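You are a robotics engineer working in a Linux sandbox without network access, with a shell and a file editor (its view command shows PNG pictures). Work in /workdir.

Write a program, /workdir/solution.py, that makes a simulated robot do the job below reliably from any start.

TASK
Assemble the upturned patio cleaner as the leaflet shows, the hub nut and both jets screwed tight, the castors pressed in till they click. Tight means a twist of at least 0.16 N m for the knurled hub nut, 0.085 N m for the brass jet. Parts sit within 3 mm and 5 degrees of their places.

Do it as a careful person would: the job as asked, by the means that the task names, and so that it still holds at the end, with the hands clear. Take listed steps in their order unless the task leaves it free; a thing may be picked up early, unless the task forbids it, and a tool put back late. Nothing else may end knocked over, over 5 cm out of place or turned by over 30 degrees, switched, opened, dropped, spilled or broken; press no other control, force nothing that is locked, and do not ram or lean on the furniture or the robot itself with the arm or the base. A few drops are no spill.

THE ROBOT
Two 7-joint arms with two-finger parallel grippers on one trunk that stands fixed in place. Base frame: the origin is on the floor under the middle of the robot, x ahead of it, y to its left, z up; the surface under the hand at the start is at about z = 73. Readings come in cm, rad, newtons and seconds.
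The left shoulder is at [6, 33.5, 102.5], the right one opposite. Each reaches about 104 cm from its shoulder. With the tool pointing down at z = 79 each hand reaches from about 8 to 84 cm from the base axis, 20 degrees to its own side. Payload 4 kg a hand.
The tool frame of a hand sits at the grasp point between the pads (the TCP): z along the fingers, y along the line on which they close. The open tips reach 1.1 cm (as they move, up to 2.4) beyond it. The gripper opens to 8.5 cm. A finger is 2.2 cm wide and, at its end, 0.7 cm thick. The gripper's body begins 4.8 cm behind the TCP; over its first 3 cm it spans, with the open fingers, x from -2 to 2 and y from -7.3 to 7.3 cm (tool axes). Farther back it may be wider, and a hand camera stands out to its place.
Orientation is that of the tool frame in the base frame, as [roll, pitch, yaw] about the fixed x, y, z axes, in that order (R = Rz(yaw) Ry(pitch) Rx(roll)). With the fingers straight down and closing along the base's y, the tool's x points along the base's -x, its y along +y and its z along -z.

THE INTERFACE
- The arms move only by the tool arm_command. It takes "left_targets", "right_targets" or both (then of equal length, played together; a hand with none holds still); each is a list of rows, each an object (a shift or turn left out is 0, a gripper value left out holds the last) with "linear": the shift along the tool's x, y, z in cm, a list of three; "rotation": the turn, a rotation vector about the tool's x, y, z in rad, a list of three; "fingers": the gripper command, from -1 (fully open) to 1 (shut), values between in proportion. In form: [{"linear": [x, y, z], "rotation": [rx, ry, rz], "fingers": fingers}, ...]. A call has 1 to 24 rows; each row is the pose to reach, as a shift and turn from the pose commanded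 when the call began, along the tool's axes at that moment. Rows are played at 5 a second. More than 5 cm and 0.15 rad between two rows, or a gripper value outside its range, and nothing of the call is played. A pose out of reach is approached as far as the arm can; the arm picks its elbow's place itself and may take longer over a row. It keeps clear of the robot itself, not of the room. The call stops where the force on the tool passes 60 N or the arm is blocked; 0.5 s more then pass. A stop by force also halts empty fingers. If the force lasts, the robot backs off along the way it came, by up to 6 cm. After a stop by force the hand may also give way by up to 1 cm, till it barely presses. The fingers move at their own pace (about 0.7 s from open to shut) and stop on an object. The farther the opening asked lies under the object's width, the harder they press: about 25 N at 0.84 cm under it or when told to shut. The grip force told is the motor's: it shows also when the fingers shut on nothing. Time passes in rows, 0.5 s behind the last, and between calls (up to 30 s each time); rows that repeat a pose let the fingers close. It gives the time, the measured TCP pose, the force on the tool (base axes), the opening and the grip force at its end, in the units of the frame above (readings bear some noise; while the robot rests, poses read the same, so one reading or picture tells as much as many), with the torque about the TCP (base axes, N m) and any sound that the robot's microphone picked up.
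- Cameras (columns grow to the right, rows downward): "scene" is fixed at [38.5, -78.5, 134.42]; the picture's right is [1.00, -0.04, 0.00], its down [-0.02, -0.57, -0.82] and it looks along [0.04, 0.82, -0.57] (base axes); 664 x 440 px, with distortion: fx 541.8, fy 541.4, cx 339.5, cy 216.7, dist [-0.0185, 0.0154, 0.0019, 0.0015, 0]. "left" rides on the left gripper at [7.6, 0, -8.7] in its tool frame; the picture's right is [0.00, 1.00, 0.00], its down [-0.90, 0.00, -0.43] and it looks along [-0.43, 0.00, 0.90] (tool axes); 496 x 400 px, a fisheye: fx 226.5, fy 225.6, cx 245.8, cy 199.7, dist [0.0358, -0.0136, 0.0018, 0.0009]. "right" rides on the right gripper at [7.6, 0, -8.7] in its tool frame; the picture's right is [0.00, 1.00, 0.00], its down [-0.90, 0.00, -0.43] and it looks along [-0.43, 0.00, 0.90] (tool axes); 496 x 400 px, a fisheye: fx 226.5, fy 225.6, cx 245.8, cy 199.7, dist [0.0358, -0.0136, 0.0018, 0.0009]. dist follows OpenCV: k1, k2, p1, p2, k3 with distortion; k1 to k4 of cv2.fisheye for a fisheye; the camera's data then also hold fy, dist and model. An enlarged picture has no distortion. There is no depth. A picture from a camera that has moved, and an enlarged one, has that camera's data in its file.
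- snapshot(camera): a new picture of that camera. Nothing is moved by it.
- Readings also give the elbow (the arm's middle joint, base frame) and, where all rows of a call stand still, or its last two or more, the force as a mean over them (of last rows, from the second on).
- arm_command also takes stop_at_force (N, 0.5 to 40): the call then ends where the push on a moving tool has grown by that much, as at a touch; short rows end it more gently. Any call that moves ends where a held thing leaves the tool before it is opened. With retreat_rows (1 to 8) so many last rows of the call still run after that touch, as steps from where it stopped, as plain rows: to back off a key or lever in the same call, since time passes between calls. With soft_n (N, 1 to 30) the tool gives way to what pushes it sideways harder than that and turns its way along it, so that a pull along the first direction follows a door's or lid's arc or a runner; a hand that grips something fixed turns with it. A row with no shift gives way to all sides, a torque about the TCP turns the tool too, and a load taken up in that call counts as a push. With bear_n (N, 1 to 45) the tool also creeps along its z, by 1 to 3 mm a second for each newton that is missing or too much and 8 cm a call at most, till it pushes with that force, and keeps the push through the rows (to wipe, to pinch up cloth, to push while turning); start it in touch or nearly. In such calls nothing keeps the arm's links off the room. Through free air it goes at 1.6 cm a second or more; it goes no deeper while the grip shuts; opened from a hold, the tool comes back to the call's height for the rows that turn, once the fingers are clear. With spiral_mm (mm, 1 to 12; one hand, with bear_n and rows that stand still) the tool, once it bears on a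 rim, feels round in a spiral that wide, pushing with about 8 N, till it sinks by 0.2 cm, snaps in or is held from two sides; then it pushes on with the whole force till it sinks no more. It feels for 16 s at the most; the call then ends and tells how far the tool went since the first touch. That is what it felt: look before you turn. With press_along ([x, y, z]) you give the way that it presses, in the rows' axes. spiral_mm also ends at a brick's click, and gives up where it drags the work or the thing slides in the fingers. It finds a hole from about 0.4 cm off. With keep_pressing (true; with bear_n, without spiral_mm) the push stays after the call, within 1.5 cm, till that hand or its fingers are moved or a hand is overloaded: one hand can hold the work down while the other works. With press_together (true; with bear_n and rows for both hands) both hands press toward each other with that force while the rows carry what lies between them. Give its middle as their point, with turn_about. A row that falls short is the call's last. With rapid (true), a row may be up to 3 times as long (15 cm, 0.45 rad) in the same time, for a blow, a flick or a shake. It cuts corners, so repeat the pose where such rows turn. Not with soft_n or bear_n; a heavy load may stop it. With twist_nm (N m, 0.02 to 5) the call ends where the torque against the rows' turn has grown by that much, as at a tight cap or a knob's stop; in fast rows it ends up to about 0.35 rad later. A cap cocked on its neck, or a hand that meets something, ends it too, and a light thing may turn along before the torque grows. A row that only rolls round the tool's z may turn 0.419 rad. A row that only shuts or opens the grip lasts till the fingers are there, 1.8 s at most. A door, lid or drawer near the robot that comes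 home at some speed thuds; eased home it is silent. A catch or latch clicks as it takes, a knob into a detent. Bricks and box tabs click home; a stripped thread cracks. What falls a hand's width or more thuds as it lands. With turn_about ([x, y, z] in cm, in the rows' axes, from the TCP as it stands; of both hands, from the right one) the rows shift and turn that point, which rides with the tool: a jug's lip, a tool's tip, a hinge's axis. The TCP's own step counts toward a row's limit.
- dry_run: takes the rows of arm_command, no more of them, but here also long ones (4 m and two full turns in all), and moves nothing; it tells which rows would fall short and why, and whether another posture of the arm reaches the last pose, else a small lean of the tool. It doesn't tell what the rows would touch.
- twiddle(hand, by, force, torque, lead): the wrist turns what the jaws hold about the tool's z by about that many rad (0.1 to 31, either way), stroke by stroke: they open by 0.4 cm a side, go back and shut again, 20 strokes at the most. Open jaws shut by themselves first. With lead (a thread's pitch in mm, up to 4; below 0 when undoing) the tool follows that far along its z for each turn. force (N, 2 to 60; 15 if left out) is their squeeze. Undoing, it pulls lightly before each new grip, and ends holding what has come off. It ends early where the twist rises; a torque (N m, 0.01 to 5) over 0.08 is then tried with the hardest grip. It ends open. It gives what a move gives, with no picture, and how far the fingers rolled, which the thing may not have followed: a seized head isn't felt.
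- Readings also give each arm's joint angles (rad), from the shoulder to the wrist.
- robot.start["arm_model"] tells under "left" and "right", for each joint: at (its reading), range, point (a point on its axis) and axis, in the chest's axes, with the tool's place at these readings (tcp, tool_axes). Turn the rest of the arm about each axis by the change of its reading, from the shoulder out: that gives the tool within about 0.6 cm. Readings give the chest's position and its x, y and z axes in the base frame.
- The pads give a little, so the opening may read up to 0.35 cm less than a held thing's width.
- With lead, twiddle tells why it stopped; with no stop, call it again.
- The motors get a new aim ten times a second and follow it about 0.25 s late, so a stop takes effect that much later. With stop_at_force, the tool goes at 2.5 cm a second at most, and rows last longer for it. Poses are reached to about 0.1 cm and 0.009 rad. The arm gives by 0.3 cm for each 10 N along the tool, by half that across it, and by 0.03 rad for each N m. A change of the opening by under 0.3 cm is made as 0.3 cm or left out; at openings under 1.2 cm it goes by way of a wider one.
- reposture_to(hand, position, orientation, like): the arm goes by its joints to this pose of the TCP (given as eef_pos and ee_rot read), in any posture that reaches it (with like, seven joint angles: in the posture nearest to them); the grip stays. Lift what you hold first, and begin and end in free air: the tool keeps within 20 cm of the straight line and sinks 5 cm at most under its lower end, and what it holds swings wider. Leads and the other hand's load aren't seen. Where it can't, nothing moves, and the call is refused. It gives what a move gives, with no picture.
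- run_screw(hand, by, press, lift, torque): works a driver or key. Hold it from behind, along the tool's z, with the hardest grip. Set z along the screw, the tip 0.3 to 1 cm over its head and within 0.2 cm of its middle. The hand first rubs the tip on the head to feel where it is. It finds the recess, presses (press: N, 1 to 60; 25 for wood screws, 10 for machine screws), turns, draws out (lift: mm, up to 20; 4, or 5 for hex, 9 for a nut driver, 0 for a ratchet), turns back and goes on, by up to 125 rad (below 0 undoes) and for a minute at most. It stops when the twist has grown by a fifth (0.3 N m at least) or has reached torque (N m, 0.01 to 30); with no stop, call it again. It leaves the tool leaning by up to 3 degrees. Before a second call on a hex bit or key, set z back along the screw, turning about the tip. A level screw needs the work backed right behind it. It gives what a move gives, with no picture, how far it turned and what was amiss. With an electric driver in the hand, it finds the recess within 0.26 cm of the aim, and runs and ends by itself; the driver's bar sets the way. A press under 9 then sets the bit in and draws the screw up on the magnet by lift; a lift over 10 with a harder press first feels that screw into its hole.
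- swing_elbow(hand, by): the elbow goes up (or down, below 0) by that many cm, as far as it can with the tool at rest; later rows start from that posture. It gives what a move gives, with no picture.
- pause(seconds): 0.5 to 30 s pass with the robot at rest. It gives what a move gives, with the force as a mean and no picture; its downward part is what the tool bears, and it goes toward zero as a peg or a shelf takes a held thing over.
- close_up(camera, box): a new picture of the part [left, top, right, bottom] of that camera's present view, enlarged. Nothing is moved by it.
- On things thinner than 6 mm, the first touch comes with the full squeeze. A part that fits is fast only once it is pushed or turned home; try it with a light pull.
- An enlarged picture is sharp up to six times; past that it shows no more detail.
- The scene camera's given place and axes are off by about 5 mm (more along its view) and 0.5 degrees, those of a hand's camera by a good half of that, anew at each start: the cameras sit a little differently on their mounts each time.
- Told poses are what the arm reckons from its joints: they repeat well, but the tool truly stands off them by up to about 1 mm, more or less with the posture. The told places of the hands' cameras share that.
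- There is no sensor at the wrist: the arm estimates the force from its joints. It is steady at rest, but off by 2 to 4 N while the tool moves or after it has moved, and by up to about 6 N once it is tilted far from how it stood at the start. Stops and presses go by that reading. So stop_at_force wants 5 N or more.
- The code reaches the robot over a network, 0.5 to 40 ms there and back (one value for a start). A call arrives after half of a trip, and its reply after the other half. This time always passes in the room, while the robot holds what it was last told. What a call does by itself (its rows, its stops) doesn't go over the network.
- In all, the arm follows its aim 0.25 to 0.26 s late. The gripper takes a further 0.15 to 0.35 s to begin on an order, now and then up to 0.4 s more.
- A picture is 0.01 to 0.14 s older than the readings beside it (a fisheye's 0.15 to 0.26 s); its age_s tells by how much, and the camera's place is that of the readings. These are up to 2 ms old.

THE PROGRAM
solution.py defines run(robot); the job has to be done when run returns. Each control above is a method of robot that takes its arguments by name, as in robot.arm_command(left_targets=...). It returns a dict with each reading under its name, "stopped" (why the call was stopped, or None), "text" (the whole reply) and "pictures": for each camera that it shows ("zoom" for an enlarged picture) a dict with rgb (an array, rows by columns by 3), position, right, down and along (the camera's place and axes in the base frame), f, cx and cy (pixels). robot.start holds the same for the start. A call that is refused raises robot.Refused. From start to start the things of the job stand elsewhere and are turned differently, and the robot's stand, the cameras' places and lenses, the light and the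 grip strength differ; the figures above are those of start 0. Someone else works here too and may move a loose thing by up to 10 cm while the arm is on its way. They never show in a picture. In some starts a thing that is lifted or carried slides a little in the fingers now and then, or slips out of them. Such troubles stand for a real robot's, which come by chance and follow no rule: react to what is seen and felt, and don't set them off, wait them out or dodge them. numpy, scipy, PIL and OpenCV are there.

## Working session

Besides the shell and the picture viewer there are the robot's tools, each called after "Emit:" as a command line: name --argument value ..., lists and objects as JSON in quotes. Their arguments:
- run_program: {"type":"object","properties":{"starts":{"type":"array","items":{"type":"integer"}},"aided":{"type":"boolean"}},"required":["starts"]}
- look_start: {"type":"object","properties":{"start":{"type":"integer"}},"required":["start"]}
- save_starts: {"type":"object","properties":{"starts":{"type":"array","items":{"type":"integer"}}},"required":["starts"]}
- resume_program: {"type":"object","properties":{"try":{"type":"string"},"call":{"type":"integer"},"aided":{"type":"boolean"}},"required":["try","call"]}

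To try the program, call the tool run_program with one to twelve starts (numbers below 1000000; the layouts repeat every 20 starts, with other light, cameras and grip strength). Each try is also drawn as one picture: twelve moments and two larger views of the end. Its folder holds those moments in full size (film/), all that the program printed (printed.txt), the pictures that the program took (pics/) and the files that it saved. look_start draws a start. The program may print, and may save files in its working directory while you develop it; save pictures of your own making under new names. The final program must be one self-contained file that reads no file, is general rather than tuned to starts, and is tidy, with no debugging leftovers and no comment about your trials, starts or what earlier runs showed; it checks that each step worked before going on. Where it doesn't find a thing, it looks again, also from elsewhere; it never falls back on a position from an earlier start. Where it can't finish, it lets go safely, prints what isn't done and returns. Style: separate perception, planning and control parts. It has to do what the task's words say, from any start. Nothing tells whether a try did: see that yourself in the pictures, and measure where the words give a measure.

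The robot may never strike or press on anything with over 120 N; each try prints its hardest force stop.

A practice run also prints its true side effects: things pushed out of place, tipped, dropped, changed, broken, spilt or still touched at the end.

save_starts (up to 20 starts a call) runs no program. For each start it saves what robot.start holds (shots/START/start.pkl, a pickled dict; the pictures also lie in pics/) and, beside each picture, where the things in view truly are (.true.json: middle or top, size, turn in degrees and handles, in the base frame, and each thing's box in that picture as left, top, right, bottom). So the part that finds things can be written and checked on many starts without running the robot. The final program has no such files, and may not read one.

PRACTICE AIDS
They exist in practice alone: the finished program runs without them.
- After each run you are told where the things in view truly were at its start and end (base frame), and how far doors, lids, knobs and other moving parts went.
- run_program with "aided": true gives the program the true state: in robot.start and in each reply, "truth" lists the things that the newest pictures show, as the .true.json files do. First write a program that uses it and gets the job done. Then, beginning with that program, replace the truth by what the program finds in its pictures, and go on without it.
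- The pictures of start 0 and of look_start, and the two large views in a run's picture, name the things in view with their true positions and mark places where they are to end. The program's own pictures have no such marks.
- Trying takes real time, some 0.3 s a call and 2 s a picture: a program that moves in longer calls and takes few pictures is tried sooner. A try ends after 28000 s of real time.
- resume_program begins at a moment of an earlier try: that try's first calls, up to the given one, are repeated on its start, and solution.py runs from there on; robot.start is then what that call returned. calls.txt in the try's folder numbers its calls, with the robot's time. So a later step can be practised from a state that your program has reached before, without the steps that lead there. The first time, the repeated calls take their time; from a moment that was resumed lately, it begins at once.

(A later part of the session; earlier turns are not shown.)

View /tmp/m.png

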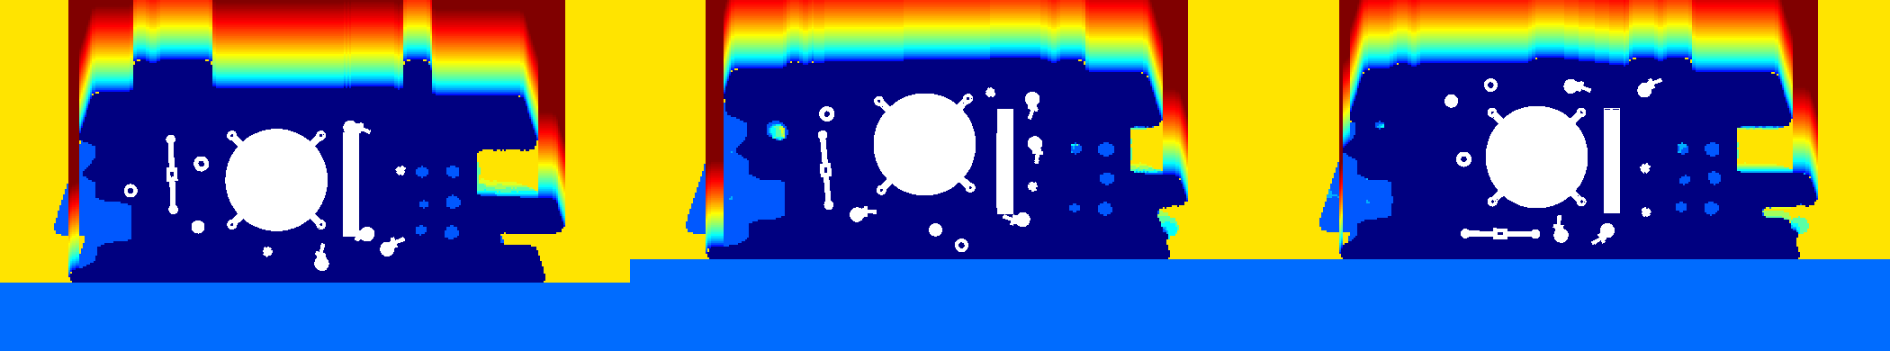

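```bash
cd /workdir; wc -l src/*.py dev/hooks.py solution.py; cat tools/build.sh; cat src/a_geometry.py src/b_solids.py
```

```text
   130 src/a_geometry.py
   154 src/b_solids.py
   208 src/c_models.py
   206 src/d_vision.py
   258 src/e_perception.py
    66 src/f_kinematics.py
   217 src/g_planning.py
   174 src/h_control.py
   418 src/i_task.py
    78 dev/hooks.py
  1909 solution.py
  3818 total
cd /workdir; cat src/*.py > solution.py; [ "$1" = final ] || cat dev/hooks.py >> solution.py; [ -n "$2" ] && cat $2 >> solution.py; python3 -c "import ast;ast.parse(open('solution.py').read())"; wc -l solution.py
import copy
import dataclasses
import functools
import itertools
import math

import cv2
import numpy as np
from scipy.spatial.transform import Rotation

# ======================================================================================
# Geometry
# ======================================================================================

UP = np.array([0.0, 0.0, 1.0])


def unit(vector):
    return vector / np.maximum(np.linalg.norm(vector, axis=-1, keepdims=True), 1e-9)


def rotation(vector):
    return cv2.Rodrigues(np.asarray(vector, float))[0]


def rotation_vector(matrix):
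    return Rotation.from_matrix(matrix[:3, :3]).as_rotvec()


def frame(position=(0, 0, 0), axes=None):
    pose = np.eye(4)
    pose[:3, 3] = position
    if axes is not None:
        pose[:3, :3] = axes[:3, :3]
    return pose


def shift(x=0.0, y=0.0, z=0.0):
    return frame((x, y, z))


def turn(x=0.0, y=0.0, z=0.0):
    return frame(axes=rotation((x, y, z)))


def inverse(pose):
    return frame(-pose[:3, :3].T @ pose[:3, 3], pose[:3, :3].T)


def apply(pose, points):
    return np.asarray(points, float) @ pose[:3, :3].T + pose[:3, 3]


def nudged(pose, step):
    """The pose shifted by step[:3] and turned about its origin by step[3:], in outer axes."""
    return frame(pose[:3, 3] + step[:3], rotation(step[3:]) @ pose[:3, :3])


def difference(pose, origin):
    """The step that nudges origin to pose."""
    return np.r_[pose[:3, 3] - origin[:3, 3], rotation_vector(pose[:3, :3] @ origin[:3, :3].T)]


def distance(pose, other):
    return float(np.linalg.norm(pose[:3, 3] - other[:3, 3]))


def angle_between(pose, other):
    return float(np.linalg.norm(difference(pose, other)[3:]))


def raised(pose, height):
    return shift(z=height) @ pose


def pointing_down(position, yaw):
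    """A tool pose with the fingers straight down; at yaw 0 its camera is on the robot's side."""
    return shift(*position) @ turn(z=yaw) @ turn(y=math.pi)


def heading(vector):
    return math.atan2(vector[1], vector[0])


def level(angle):
    return np.array([math.cos(angle), math.sin(angle), 0.0])


def lean(pose):
    """The angle between a pose's z axis and the vertical."""
    return math.acos(np.clip(pose[2, 2], -1, 1))


def wrap(angle, period=2 * math.pi):
    return (angle + period / 2) % period - period / 2


def swing(start, end):
    """The shortest turn that takes one direction to another."""
    axis = np.cross(start, end)
    size = np.linalg.norm(axis)
    if size < 1e-6:
        axis = np.cross(start, (0.6, 0.8, 0.0))
    return frame(axes=rotation(unit(axis) * math.atan2(size, np.dot(start, end))))


def ring(radius, count, phase=0.0):
    angles = phase + np.arange(count) * 2 * math.pi / count
    return radius * np.c_[np.cos(angles), np.sin(angles)]


def rectangle(half_x, half_y):
    return np.array([(half_x, half_y), (-half_x, half_y), (-half_x, -half_y), (half_x, -half_y)])




def grid(*axes):
    """All combinations of the given coordinates, one to a row."""
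    return np.stack(np.meshgrid(*axes, indexing="ij"), -1).reshape(-1, len(axes))


def span(low, high, spacing):
    return np.linspace(low, high, math.ceil((high - low) / spacing) + 1)


def box_faces(low, high, spacing):
    """Points on the faces of a box."""
    points = grid(*(span(start, end, spacing) for start, end in zip(low, high)))
    return points[(np.isclose(points, low) | np.isclose(points, high)).any(1)]


class Section:
    """A filled plane figure that tells quickly whether points lie in it."""

    def __init__(self, outline, hole=None):
        self.low = outline.min(0) - 0.1
        self.cell = max(0.01, np.ptp(outline, axis=0).max() / 800)
        columns, rows = np.ceil((outline.max(0) + 0.1 - self.low) / self.cell).astype(int)
        mask = np.zeros((rows, columns), np.uint8)
        for figure, value in ((outline, 1), (hole, 0)):
            if figure is not None:
                cv2.fillPoly(mask, [np.round((figure - self.low) / self.cell).astype(np.int32)], value)
        self.mask = cv2.erode(mask, np.ones((5, 5), np.uint8)).astype(bool)

    def holds(self, first, second):
        rows, columns = self.mask.shape
        column = np.clip((first - self.low[0]) / self.cell + 0.5, 0, columns - 1).astype(int)
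        row = np.clip((second - self.low[1]) / self.cell + 0.5, 0, rows - 1).astype(int)
        return self.mask[row, column]


def straight_edge(start, end, spacing):
    start, end = np.asarray(start, float), np.asarray(end, float)
    count = max(1, round(np.linalg.norm(end - start) / spacing))
    points = start + np.outer((np.arange(count) + 0.5) / count, end - start)
    return points, np.tile(unit(end - start), (count, 1))


class Lathe:
    """A solid turned about z. Its profile lists (radius, z); marks are circles drawn on it."""

    def __init__(self, profile, place=None, marks=()):
        self.profile = np.array(profile, float)
        self.place = np.eye(4) if place is None else place
        self.circles = [corner for corner in list(profile) + list(marks) if corner[0] > 0]
        radius = self.profile[:, 0].max()
        self.bounds = np.array([(-radius, -radius, self.profile[:, 1].min()),
                                (radius, radius, self.profile[:, 1].max())])

    def section(self):
        return Section(np.where(self.profile == 0, (-0.1, 0), self.profile))

    def holds(self, points):
        return self.section.holds(np.hypot(points[..., 0], points[..., 1]), points[..., 2])

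    def edges(self, eye, spacing):
        for radius, z in self.circles:
            around = ring(1, max(8, round(2 * math.pi * radius / spacing)))
            yield (np.c_[radius * around, np.full(len(around), z)],
                   np.c_[-around[:, 1], around[:, 0], np.zeros(len(around))])
        for (r0, z0), (r1, z1) in zip(self.profile[:-1], self.profile[1:]):
            if z1 - z0 < 0.15 or min(r0, r1) <= 0:
                continue
            cosine = (r0 + (r1 - r0) * (eye[2] - z0) / (z1 - z0)) / max(math.hypot(*eye[:2]), 1e-6)
            if abs(cosine) < 0.95:
                for side in (-1, 1):
                    outward = level(heading(eye) + side * math.acos(cosine))
                    yield straight_edge(r0 * outward + z0 * UP, r1 * outward + z1 * UP, spacing)


class Prism:
    """A plane outline, perhaps with a hole, drawn out along z from bottom to top."""

    def __init__(self, outline, bottom, top, place=None, hole=None):
        self.figures = [np.array(figure, float) for figure in (outline, hole) if figure is not None]
        self.place = np.eye(4) if place is None else place
        self.bounds = np.array([(*self.figures[0].min(0), bottom), (*self.figures[0].max(0), top)])

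    def section(self):
        return Section(*self.figures)

    def holds(self, points):
        bottom, top = self.bounds[:, 2]
        between = (points[..., 2] > bottom + 0.02) & (points[..., 2] < top - 0.02)
        return between & self.section.holds(points[..., 0], points[..., 1])

    def edges(self, eye, spacing):
        bottom, top = self.bounds[:, 2]
        for figure in self.figures:
            for corner, following in zip(figure, np.roll(figure, -1, 0)):
                yield straight_edge((*corner, bottom), (*corner, top), spacing)
                for z in (bottom, top):
                    yield straight_edge((*corner, z), (*following, z), spacing)


class Strokes:
    """Straight lines that are seen but hide nothing."""

    def __init__(self, lines):
        self.lines = np.array(lines, float)
        self.place = np.eye(4)
        self.bounds = np.zeros((2, 3))

    def edges(self, eye, spacing):
        for start, end in self.lines:
            yield straight_edge(start, end, spacing)


class Shape:
    """A rigid thing made of solids."""

    def __init__(self, *solids):
        self.solids = solids

    def edges(self, eye, spacing):
        """Points on all creases and on the outlines seen from eye, with their directions."""
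        points, tangents = [], []
        for solid in self.solids:
            for along, tangent in solid.edges(apply(inverse(solid.place), eye), spacing):
                points.append(apply(solid.place, along))
                tangents.append(tangent @ solid.place[:3, :3].T)
        return np.vstack(points), np.vstack(tangents)

    def placed(self, pose):
        """Copies of its solids, moved by a pose."""
        solids = [copy.copy(solid) for solid in self.solids]
        for solid in solids:
            solid.place = pose @ solid.place
        return solids

    def cloud(self):
        """Points that fill the shape."""
        clouds = [self.edges(100 * UP, 0.15)[0]]
        for solid in self.solids:
            points = grid(*(span(low + 0.05, high - 0.05, 0.16) for low, high in solid.bounds.T if high > low))
            if points.shape[1] == 3:
                clouds.append(apply(solid.place, points[solid.holds(points)]))
        return np.vstack(clouds)

    def hides(self, points, eye):
        """Which of the points this shape hides from eye."""
        hidden = np.zeros(len(points), bool)
        for solid in self.solids:
            back = inverse(solid.place)
            start = apply(back, points)
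            way = apply(back, eye) - start
            length = np.linalg.norm(way, axis=1)
            way = way / length[:, None]
            crossings = (solid.bounds[:, None] - start) / np.where(abs(way) < 1e-9, 1e-9, way)
            enter = np.maximum(crossings.min(0).max(1), 0.03)
            leave = np.minimum(crossings.max(0).min(1), length)
            rays = np.flatnonzero((enter < leave) & ~hidden)
            if len(rays):
                depth = (leave - enter)[rays]
                steps = np.linspace(0, 1, int(np.clip(depth.max() / 0.12, 8, 60)))
                reach = enter[rays, None] + depth[:, None] * steps
                hidden[rays] = solid.holds(start[rays, None] + reach[..., None] * way[rays, None]).any(1)
        return hidden
```

```bash
cd /workdir; cat src/c_models.py src/d_vision.py
```

```text
# ======================================================================================
# What the things look like (cm; z runs up from each part's lowest face as it is fitted)
# ======================================================================================

TABLE = 73.0
DECK_FLOOR = 0.35
DECK_WALL = 10.8
QUARTER = math.pi / 2


@dataclasses.dataclass(eq=False)
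class Grip:
    """Two faces to hold a part by. The frame lies midway between them, its y across them."""

    place: np.ndarray
    width: float
    patch: tuple


@dataclasses.dataclass(eq=False)
class Kind:
    """A sort of thing: its shape, spots of its colour, and the ways it can rest and be held."""

    name: str
    shape: Shape
    tint: str
    spots: np.ndarray
    rests: list
    perches: list = ()
    grips: list = ()
    tilts: tuple = (0.0, -0.25, 0.25)
    keep_off: float = 0.0
    wobble: float = 0.01

    def middle(self):
        return (self.shape.cloud.min(0) + self.shape.cloud.max(0)) / 2

    def radius(self):
        return np.linalg.norm(self.shape.cloud - self.middle, axis=1).max()


TURNING_TILTS = (0.0, *(sign * tilt for tilt in (0.3, 0.61, 0.785, 0.96) for sign in (-1, 1)))


def yaws(count, period=2 * math.pi):
    return [turn(z=period * index / count) for index in range(count)]


def all_round(rest, count):
    return [yaw @ rest for yaw in yaws(count)]


def spots(radius, *heights):
    return np.vstack([np.c_[ring(radius, 10), np.full(10, z)] for z in heights])


def round_grips(radius, bottom, top, count=24):
    return [Grip(yaw @ shift(z=(bottom + top) / 2), 2 * radius, (0.0, (top - bottom) / 2))
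            for yaw in yaws(count, math.pi)]


def on_edge(radius, height):
    return shift(z=radius) @ turn(x=QUARTER) @ shift(z=-height / 2)


def upside_down(height):
    return shift(z=height) @ turn(x=math.pi)


BEARING = Kind(
    "ball bearing",
    Shape(Lathe([(0.75, 0), (1.6, 0), (1.6, 1.18), (1.52, 1.26), (0.83, 1.26), (0.75, 1.18)],
                marks=[(1.03, 1.26), (1.33, 1.26)])),
    "red", spots(1.18, 1.27), rests=[np.eye(4)], grips=round_grips(1.6, 0.1, 1.2, 12), keep_off=0.68)

COLLAR = Kind(
    "blue collar",
    Shape(Lathe([(0.75, 0), (1.4, 0), (1.4, 0.72), (1.344, 0.776), (0.83, 0.776), (0.75, 0.7)])),
    "blue", spots(1.08, 0.79), rests=[np.eye(4)], grips=round_grips(1.4, 0.05, 0.72, 12), keep_off=0.15)

BOSSES = [side @ shift(7.8) for side in yaws(2)]
BAR = Kind(
    "spray bar",
    Shape(Prism(rectangle(1.44, 1.14), 0, 1.18, hole=rectangle(0.63, 0.43)),
          *(Lathe([(0, 0), (0.97, 0), (0.97, 1.2), (0.685, 1.2), (0.585, 1.1), (0.585, 0.37), (0, 0.37)], boss)
            for boss in BOSSES),
          *(Lathe([(0, 1.3), (0.52, 1.3), (0.52, 7), (0, 7)], side @ shift(z=0.57) @ turn(y=QUARTER))
            for side in yaws(2))),
    "bare", np.array([(x, 0, 1.2) for x in (-8.6, -7, -4, -1, 1, 4, 7, 8.6)]), rests=yaws(60, math.pi),
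    grips=[Grip(shift(z=0.59), 2.28, (1.0, 0.55))], keep_off=0.25)

NUT = Kind(
    "hub nut",
    Shape(Lathe([(0, 0), (1.38, 0), (1.38, 1.26), (1.21, 1.47), (0, 1.47)])),
    "gleam", spots(0.5, 1.48), rests=[np.eye(4)],
    grips=round_grips(1.39, 0.05, 1.25, 12), tilts=(0.0,), keep_off=0.3)

JET = Kind(
    "brass jet",
    Shape(Lathe([(0, 0), (0.43, 0), (0.53, 0.1), (0.53, 0.63), (0, 0.63)]),
          Prism(ring(0.925, 6), 0.63, 1.6),
          Lathe([(0, 1.6), (0.46, 1.6), (0.46, 1.95), (0, 1.95)])),
    "brass", np.c_[ring(0.82, 6, math.pi / 6).repeat(2, 0), np.tile((0.9, 1.35), 6)],
    rests=all_round(on_edge(0.8, 1.95), 30),
    grips=[Grip(yaw @ shift(z=1.115), width, (half, 0.48))
           for yaw, (width, half) in zip(yaws(6, math.pi), [(1.6, 0.4), (1.85, 0.0)] * 3)],
    tilts=TURNING_TILTS, keep_off=0.1)

WHEEL = shift(-0.81, 0, 4.31) @ turn(x=QUARTER)
FORK = [(-0.81, 2.62), (0.77, 2.62), (-0.44, 4.81), (-1.12, 4.8), (-1.31, 4.21)]
CASTOR = Kind(
    "castor",
    Shape(Lathe([(0, 0), (0.3, 0), (0.395, 0.1), (0.395, 2.05), (1.11, 2.05), (1.11, 2.62), (0, 2.62)],
                marks=[(0.395, 0.41), (0.395, 0.645)]),
          Lathe([(0, -0.63), (1.35, -0.63), (1.5, -0.45), (1.5, 0.45), (1.35, 0.63), (0, 0.63)], WHEEL,
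                marks=[(0.91, 0.635), (0.91, -0.635)]),
          Prism(FORK, 0.77, 0.905, turn(x=QUARTER)), Prism(FORK, -0.905, -0.77, turn(x=QUARTER))),
    "red", apply(WHEEL, spots(0.74, 0.65, -0.65)),
    rests=[rest for side in (-0.085, math.pi + 0.085)
           for rest in all_round(shift(z=0.935) @ turn(x=-0.03 - QUARTER) @ turn(z=side) @ shift(0.6, 0, -2.9), 36)],
    perches=all_round(shift(z=0.15), 24),
    grips=[Grip(shift(*WHEEL[:3, 3]) @ turn(z=QUARTER), 3.0, (0.42, 0.0))],
    tilts=TURNING_TILTS, keep_off=2.9, wobble=0.12)

RACK = Kind(
    "castor rack",
    Shape(Prism(rectangle(10.15, 1.7), 0, 2.18), Prism(rectangle(11.58, 1.7), 0, 0.1),
          *(Lathe([(0.43, 2.18), (0.43, 2.181)], shift(x)) for x in (-8.4, -2.8, 2.8, 8.4)),
          *(Lathe([(0, 0.1), (0.5, 0.1), (0.5, 0.5), (0, 0.5)], shift(x)) for x in (-10.9, 10.9))),
    "wood", grid(np.arange(-9.5, 10, 3.8), (-1.1, 1.1), (2.2,)), rests=yaws(60, math.pi))

LUGS = [turn(z=math.pi / 4) @ side @ shift(14.0) for side in yaws(4)]
BOWL = Lathe([(0, 0), (11.05, 0), (11.05, 4.47), (11.27, 4.47), (11.27, 5.65), (10.85, 5.65),
              (DECK_WALL, DECK_FLOOR), (0, DECK_FLOOR)])
CUP = Lathe([(0, DECK_FLOOR), (2.2, DECK_FLOOR), (2.2, 1.63), (2.1, 1.73), (1.72, 1.73), (1.62, 1.63), (1.62, 1.15),
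             (0.733, 1.15), (0.733, 3.13), (0.633, 3.23), (0, 3.23)])
KEY = Prism(rectangle(0.585, 0.38), 3.23, 4.35)
STUD = Lathe([(0, 4.35), (0.387, 4.35), (0.387, 5.43), (0, 5.43)])
SOCKETS = [(Lathe([(0.42, 0.52), (0.99, 0.52), (0.99, 2.92), (0.5, 2.92), (0.42, 2.84)], lug),
            Prism(rectangle(1.1, 0.685), 0.98, 2.26, lug @ shift(-1.95))) for lug in LUGS]
DECK = Kind("deck", Shape(BOWL, CUP, KEY, STUD, *itertools.chain(*SOCKETS)),
            "bare", spots(6.0, DECK_FLOOR + 0.05), rests=yaws(45, QUARTER))
ROUND_OF_DECK = dataclasses.replace(DECK, shape=Shape(BOWL), rests=[np.eye(4)])


@dataclasses.dataclass(eq=False)
class Seat:
    """A part's place in the deck's frame.

    The part may first touch when it is entry above it, and rests slack above it until it is fastened.
    """

    kind: Kind
    place: np.ndarray
    entry: float
    slack: float = 0.0
    twist: float = 0.0


BAR_HEIGHT = 3.28
THREAD_LEAD_MM = 1.25
STEPS = [[Seat(BEARING, shift(z=1.2), entry=4.3)],
         [Seat(COLLAR, shift(z=2.48), entry=3.0)],
         [Seat(BAR, shift(z=BAR_HEIGHT), entry=2.2)],
         [Seat(NUT, shift(z=4.5), entry=1.0, slack=0.75, twist=0.24)],
         [Seat(JET, boss @ shift(z=BAR_HEIGHT + 0.55), entry=0.7, slack=0.4, twist=0.13) for boss in BOSSES],
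         [Seat(CASTOR, shift(*lug[:2, 3], 0.92), entry=2.05, slack=0.12) for lug in LUGS]]


FINGER_LINES = [((x0, side * y0, z0), (x1, side * y1, z1)) for side in (-1, 1) for x0, y0, z0, x1, y1, z1 in [
    (1.1, 4.421, -2.595, 1.1, 4.421, 0.454), (1.1, 4.921, -2.595, 1.1, 4.921, 0.454),
    (1.1, 4.421, -2.595, 1.1, 4.921, -2.595), (1.0, 4.421, 0.955, 1.0, 4.921, 0.955),
    (-0.5, 4.266, 1.154, 0.5, 4.266, 1.154), (-1.1, 4.266, -2.446, -1.1, 4.266, 0.454)]]
OPEN = 8.5
PAD_HALF_WIDTH = 1.1
HAND_BOXES = [((-2.2, -7.4, -10.0), (2.2, 7.4, -4.8)), ((5.9, -1.8, -12.0), (10.1, 1.8, -8.1)),
              ((-5.7, -4.3, -13.0), (6.0, 4.3, -8.1)), ((-5.0, -7.0, -17.5), (8.3, 7.0, -13.0)),
              ((-5.0, -5.0, -36.0), (5.0, 5.0, -17.5))]


def tip_depth(gap):
    """How far the finger tips reach beyond the tool's origin at this opening."""
    return float(np.interp(gap, (0, 1.05, 2.1, 3.25, 4.25, 5.9, 8.5), (2.38, 2.41, 2.4, 2.3, 2.2, 1.88, 1.1)))


def finger_boxes(gap):
    """Boxes, in the tool's frame, round both fingers' pads, backs and knuckles."""
    tip, inner = tip_depth(gap), gap / 2
    for half, near, far, top, end in ((PAD_HALF_WIDTH, 0.0, 0.7, 3.75, 0.0), (0.75, 0.7, 1.4, 3.75, 0.55),
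                                      (1.5, 0.0, 3.2, 6.0, 3.75), (2.0, 0.0, 4.3, 7.3, 5.6)):
        yield (-half, inner + near, tip - top), (half, inner + far, tip - end)
        yield (-half, -inner - far, tip - top), (half, -inner - near, tip - end)


def finger_corners(gap):
    return [grid(*zip(low, high)) for low, high in finger_boxes(gap)]


@functools.cache
def hand_points(*gaps):
    """Points on the hand and wrist, with the fingers at each of these openings."""
    return np.vstack([*(box_faces(low, high, 0.55 if high[2] > 0 else 1.1)
                        for gap in gaps for low, high in finger_boxes(gap)),
                      *(box_faces(low, high, 2.0) for low, high in HAND_BOXES)])


# ======================================================================================
# Perception: matching shapes to pictures
# ======================================================================================

def camera_pose(picture):
    axes = np.c_[picture["right"], picture["down"], picture["along"]]
    return frame(picture["position"], Rotation.from_matrix(axes).as_matrix())


class View:
    """An enlarged picture from a hand's camera, with the fields that shapes are matched to."""

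    def __init__(self, picture, mount=None, covers=()):
        self.rgb = np.asarray(picture["rgb"], np.uint8)
        self.pose = camera_pose(picture) @ (np.eye(4) if mount is None else mount)
        self.focal = picture["f"]
        self.centre = np.array([picture["cx"], picture["cy"]])
        self.clear = np.zeros(self.rgb.shape[:2], np.uint8)
        self.clear[3:-3, 3:-3] = 1
        for corners in covers:
            self.paint(self.clear, corners, 0, 0.04)

    @property
    def eye(self):
        return self.pose[:3, 3]

    def project(self, points):
        local = apply(inverse(self.pose), points)
        return self.focal * local[..., :2] / np.maximum(local[..., 2:], 0.5) + self.centre

    def at_height(self, pixels, z):
        """Where the rays of these pixels meet a level plane."""
        flat = (np.asarray(pixels, float) - self.centre) / self.focal
        rays = np.concatenate([flat, np.ones_like(flat[..., :1])], -1) @ self.pose[:3, :3].T
        return self.eye + rays * (z - self.eye[2]) / np.minimum(rays[..., 2:], -1e-3)

    def scale(self, pose, points):
        """Pixels for each centimetre at the middle of some points in a pose's frame."""
        return self.focal / max(np.dot(apply(pose, points.mean(0)) - self.eye, self.pose[:3, 2]), 1.0)

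    def shows(self, points):
        return sample(self.clear, self.project(points)) > 0

    def paint(self, mask, points, value, border):
        """Fill the outline of some points, and a border in cm round it, in a mask of the picture."""
        outline = cv2.convexHull(np.clip(self.project(points), -1e4, 1e4).round().astype(np.int32))
        cv2.fillConvexPoly(mask, outline, value)
        cv2.polylines(mask, [outline], True, value, max(1, round(2 * border * self.scale(np.eye(4), points))))

    def tints(self):
        """Masks of the colours that tell the things apart."""
        smooth = cv2.GaussianBlur(self.rgb.astype(np.float32), (0, 0), 1.0)
        red, green, blue = np.moveaxis(np.log(smooth + 12), 2, 0)
        warm, cool = red - green, blue - green
        table = (warm + cool < -0.14) & (warm > -0.35) & (warm < 0.06) & (cool > -0.45) & (cool < -0.04)
        brass = (cool < -0.42) & (warm > -0.1) & (warm < 0.5)
        masks = {"table": table,
                 "red": (warm > 0.25) & (cool > -0.2 - 0.1 * warm),
                 "blue": (cool > 0.18) & (warm < 0),
                 "brass": brass,
                 "gleam": brass | (smooth[..., :2].min(2) > 238),
                 "wood": (warm > 0.12) & (cool < -0.28),
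                 "bare": ~table & (abs(warm) < 0.25) & (abs(cool) < 0.25)}
        return {name: mask.astype(np.uint8) for name, mask in masks.items()}

    def field(self, blur):
        """The picture's edges, smeared over about this many pixels."""
        return smeared_edges(self, 0.8 * 1.3 ** max(0, round(math.log(blur / 0.8, 1.3))))


def sample(image, pixels):
    """The image's values between its pixels; zero outside it."""
    grid = np.asarray(pixels, np.float32).reshape(-1, 2)
    padded = np.concatenate([grid, np.zeros((-len(grid) % 1024, 2), np.float32)]).reshape(-1, 1024, 2)
    values = cv2.remap(image, padded, None, cv2.INTER_LINEAR)
    return values.reshape(-1, *image.shape[2:])[:len(grid)].reshape(*pixels.shape[:-1], *image.shape[2:])


@functools.lru_cache(32)
def smeared_edges(view, blur):
    return cv2.GaussianBlur(thin_edges(view), (0, 0), blur) * (2.5 * blur)


@functools.lru_cache(16)
def thin_edges(view):
    """Edges one pixel wide and of like weight, as vectors at twice the angle of their normals."""
    image = np.log(cv2.GaussianBlur(view.rgb.astype(np.float32), (0, 0), 0.9) + 25)
    across, downward = cv2.Scharr(image, -1, 1, 0) / 32, cv2.Scharr(image, -1, 0, 1) / 32
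    doubled = np.dstack([(across ** 2 - downward ** 2).mean(2), (2 * across * downward).mean(2)])
    energy = np.hypot(doubled[..., 0], doubled[..., 1])
    angle = 0.5 * np.arctan2(doubled[..., 1], doubled[..., 0])
    step = np.dstack([np.cos(angle), np.sin(angle)])
    grid = np.dstack(np.indices(energy.shape, np.float32)[::-1])
    ahead, behind = (cv2.remap(energy, grid + sign * step, None, cv2.INTER_LINEAR) for sign in (1, -1))
    crest = (energy >= ahead) & (energy > behind)
    floor = max(8 * np.median(energy), 0.012 ** 2)
    return (doubled * (crest / (energy + floor))[..., None]).astype(np.float32)


def in_sight(points, pose, view, screens):
    """Which points, given in the pose's frame, lie in the picture and behind none of the screens."""
    kept = view.shows(apply(pose, points))
    for shape, place in screens:
        if kept.any():
            back = inverse(place)
            kept[kept] = ~shape.hides(apply(back @ pose, points[kept]), apply(back, view.eye))
    return kept


def visible_edges(shape, pose, view, spacing, screens=()):
    """The shape's edge points and directions, in its own frame, that the view can show."""
    points, tangents = shape.edges(apply(inverse(pose), view.eye), spacing)
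    kept = in_sight(points, pose, view, [(shape, pose), *screens])
    return points[kept], tangents[kept]


def image_edges(view, pose, points, tangents):
    """Pixels, normals and doubled normals of edge points, and how much of their length shows."""
    pixels = view.project(apply(pose, points))
    along = (view.project(apply(pose, points + 0.01 * tangents)) - pixels) * 100
    weight = np.minimum(np.linalg.norm(along, axis=1) / view.scale(pose, points), 1.0)
    normal = unit(along)[:, ::-1] * (1, -1)
    return pixels, normal, np.c_[normal[:, 0] ** 2 - normal[:, 1] ** 2, 2 * normal.prod(1)], weight


def edge_offsets(view, pose, points, tangents, reach):
    """For each edge point: how far the picture's edges draw it, in pixels, and how strongly."""
    pixels, normal, doubled, weight = image_edges(view, pose, points, tangents)
    reach = max(reach * view.scale(pose, points), 1.0)
    offsets = np.linspace(-2.5, 2.5, 17) * reach
    found = sample(view.field(reach / 4), pixels[:, None] + offsets[:, None] * normal[:, None])
    pull = np.maximum((found * doubled[:, None]).sum(2), 0) ** 2 * np.exp(-0.5 * (offsets / reach) ** 2)
    total = pull.sum(1)
    return normal, pull @ offsets / (total + 1e-6), weight * total / (total + 0.5)


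def edge_equations(view, pose, points, tangents, reach):
    """Weighted rows that tie a small step of the pose to the offsets seen, in cm."""
    normal, offsets, weight = edge_offsets(view, pose, points, tangents, reach)
    world = apply(pose, points)
    local = apply(inverse(view.pose), world)
    slope = np.c_[normal, -(normal * local[:, :2]).sum(1) / local[:, 2]] @ view.pose[:3, :3].T
    root = np.sqrt(weight)
    return (np.c_[slope, np.cross(world - pose[:3, 3], slope)] * root[:, None],
            offsets * local[:, 2] / view.focal * root)


def scan(shape, pose, views, offsets, blur, screens=(), spacing=0.12):
    """For each shift of the pose: the share of the visible edges that the pictures show in their places."""
    found, total = np.zeros(len(offsets)), 0.6 / spacing
    for view in views:
        points, tangents = visible_edges(shape, pose, view, spacing, screens)
        if len(points):
            _, _, doubled, weight = image_edges(view, pose, points, tangents)
            field = view.field(max(1.0, blur * view.scale(pose, points)))
            seen = sample(field, view.project(apply(pose, points) + offsets[:, None]))
            found += np.clip((seen * doubled).sum(2), -0.2, 0.8) @ weight / 0.8
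            total += weight.sum()
    return found / total


def match(shape, pose, views, screens=(), spacing=0.12):
    return scan(shape, pose, views, np.zeros((1, 3)), 0.025, screens, spacing)[0]


def tint_shares(kind, pose, views, offsets, screens=()):
    """For each shift of the pose: the share of the kind's visible spots that show its colour."""
    found, total = np.zeros(len(offsets)), 0
    for view in views:
        points = apply(pose, kind.spots[in_sight(kind.spots, pose, view, [(kind.shape, pose), *screens])])
        if len(points):
            found += sample(view.tints[kind.tint], view.project(points + offsets[:, None])).sum(1)
            total += len(points)
    return found / max(total, 1)


def refine(shape, pose, views, stiffness, reaches, screens=(), spacing=0.12, anchor=None, pivot=(0, 0, 0)):
    """Draw the pose to the pictures' edges. Stiffness (6 x 6, about the pivot) holds it to the anchor."""
    anchor = (pose if anchor is None else anchor) @ shift(*pivot)
    for reach in reaches:
        seen = [(view, *visible_edges(shape, pose, view, spacing, screens)) for view in views]
        seen = [(view, points - pivot, tangents) for view, points, tangents in seen if len(points)]
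        pose = pose @ shift(*pivot)
        for _ in range(6 if seen else 0):
            rows, offsets = (np.concatenate(part) for part in
                             zip(*(edge_equations(view, pose, *edges, reach) for view, *edges in seen)))
            trust = 1 / (4 * reach) ** 2
            step = np.linalg.solve(trust * rows.T @ rows + stiffness,
                                   trust * rows.T @ offsets - stiffness @ difference(pose, anchor))
            pose = nudged(pose, 1.3 * step)
        pose = pose @ inverse(shift(*pivot))
    return pose


def held_to(position, angles, axes=None):
    """The stiffness for these doubts of position and angle along the given axes."""
    stiffness = np.diag(1 / np.r_[position, angles] ** 2)
    if axes is None:
        return stiffness
    both = np.kron(np.eye(2), axes[:3, :3])
    return both @ stiffness @ both.T
```

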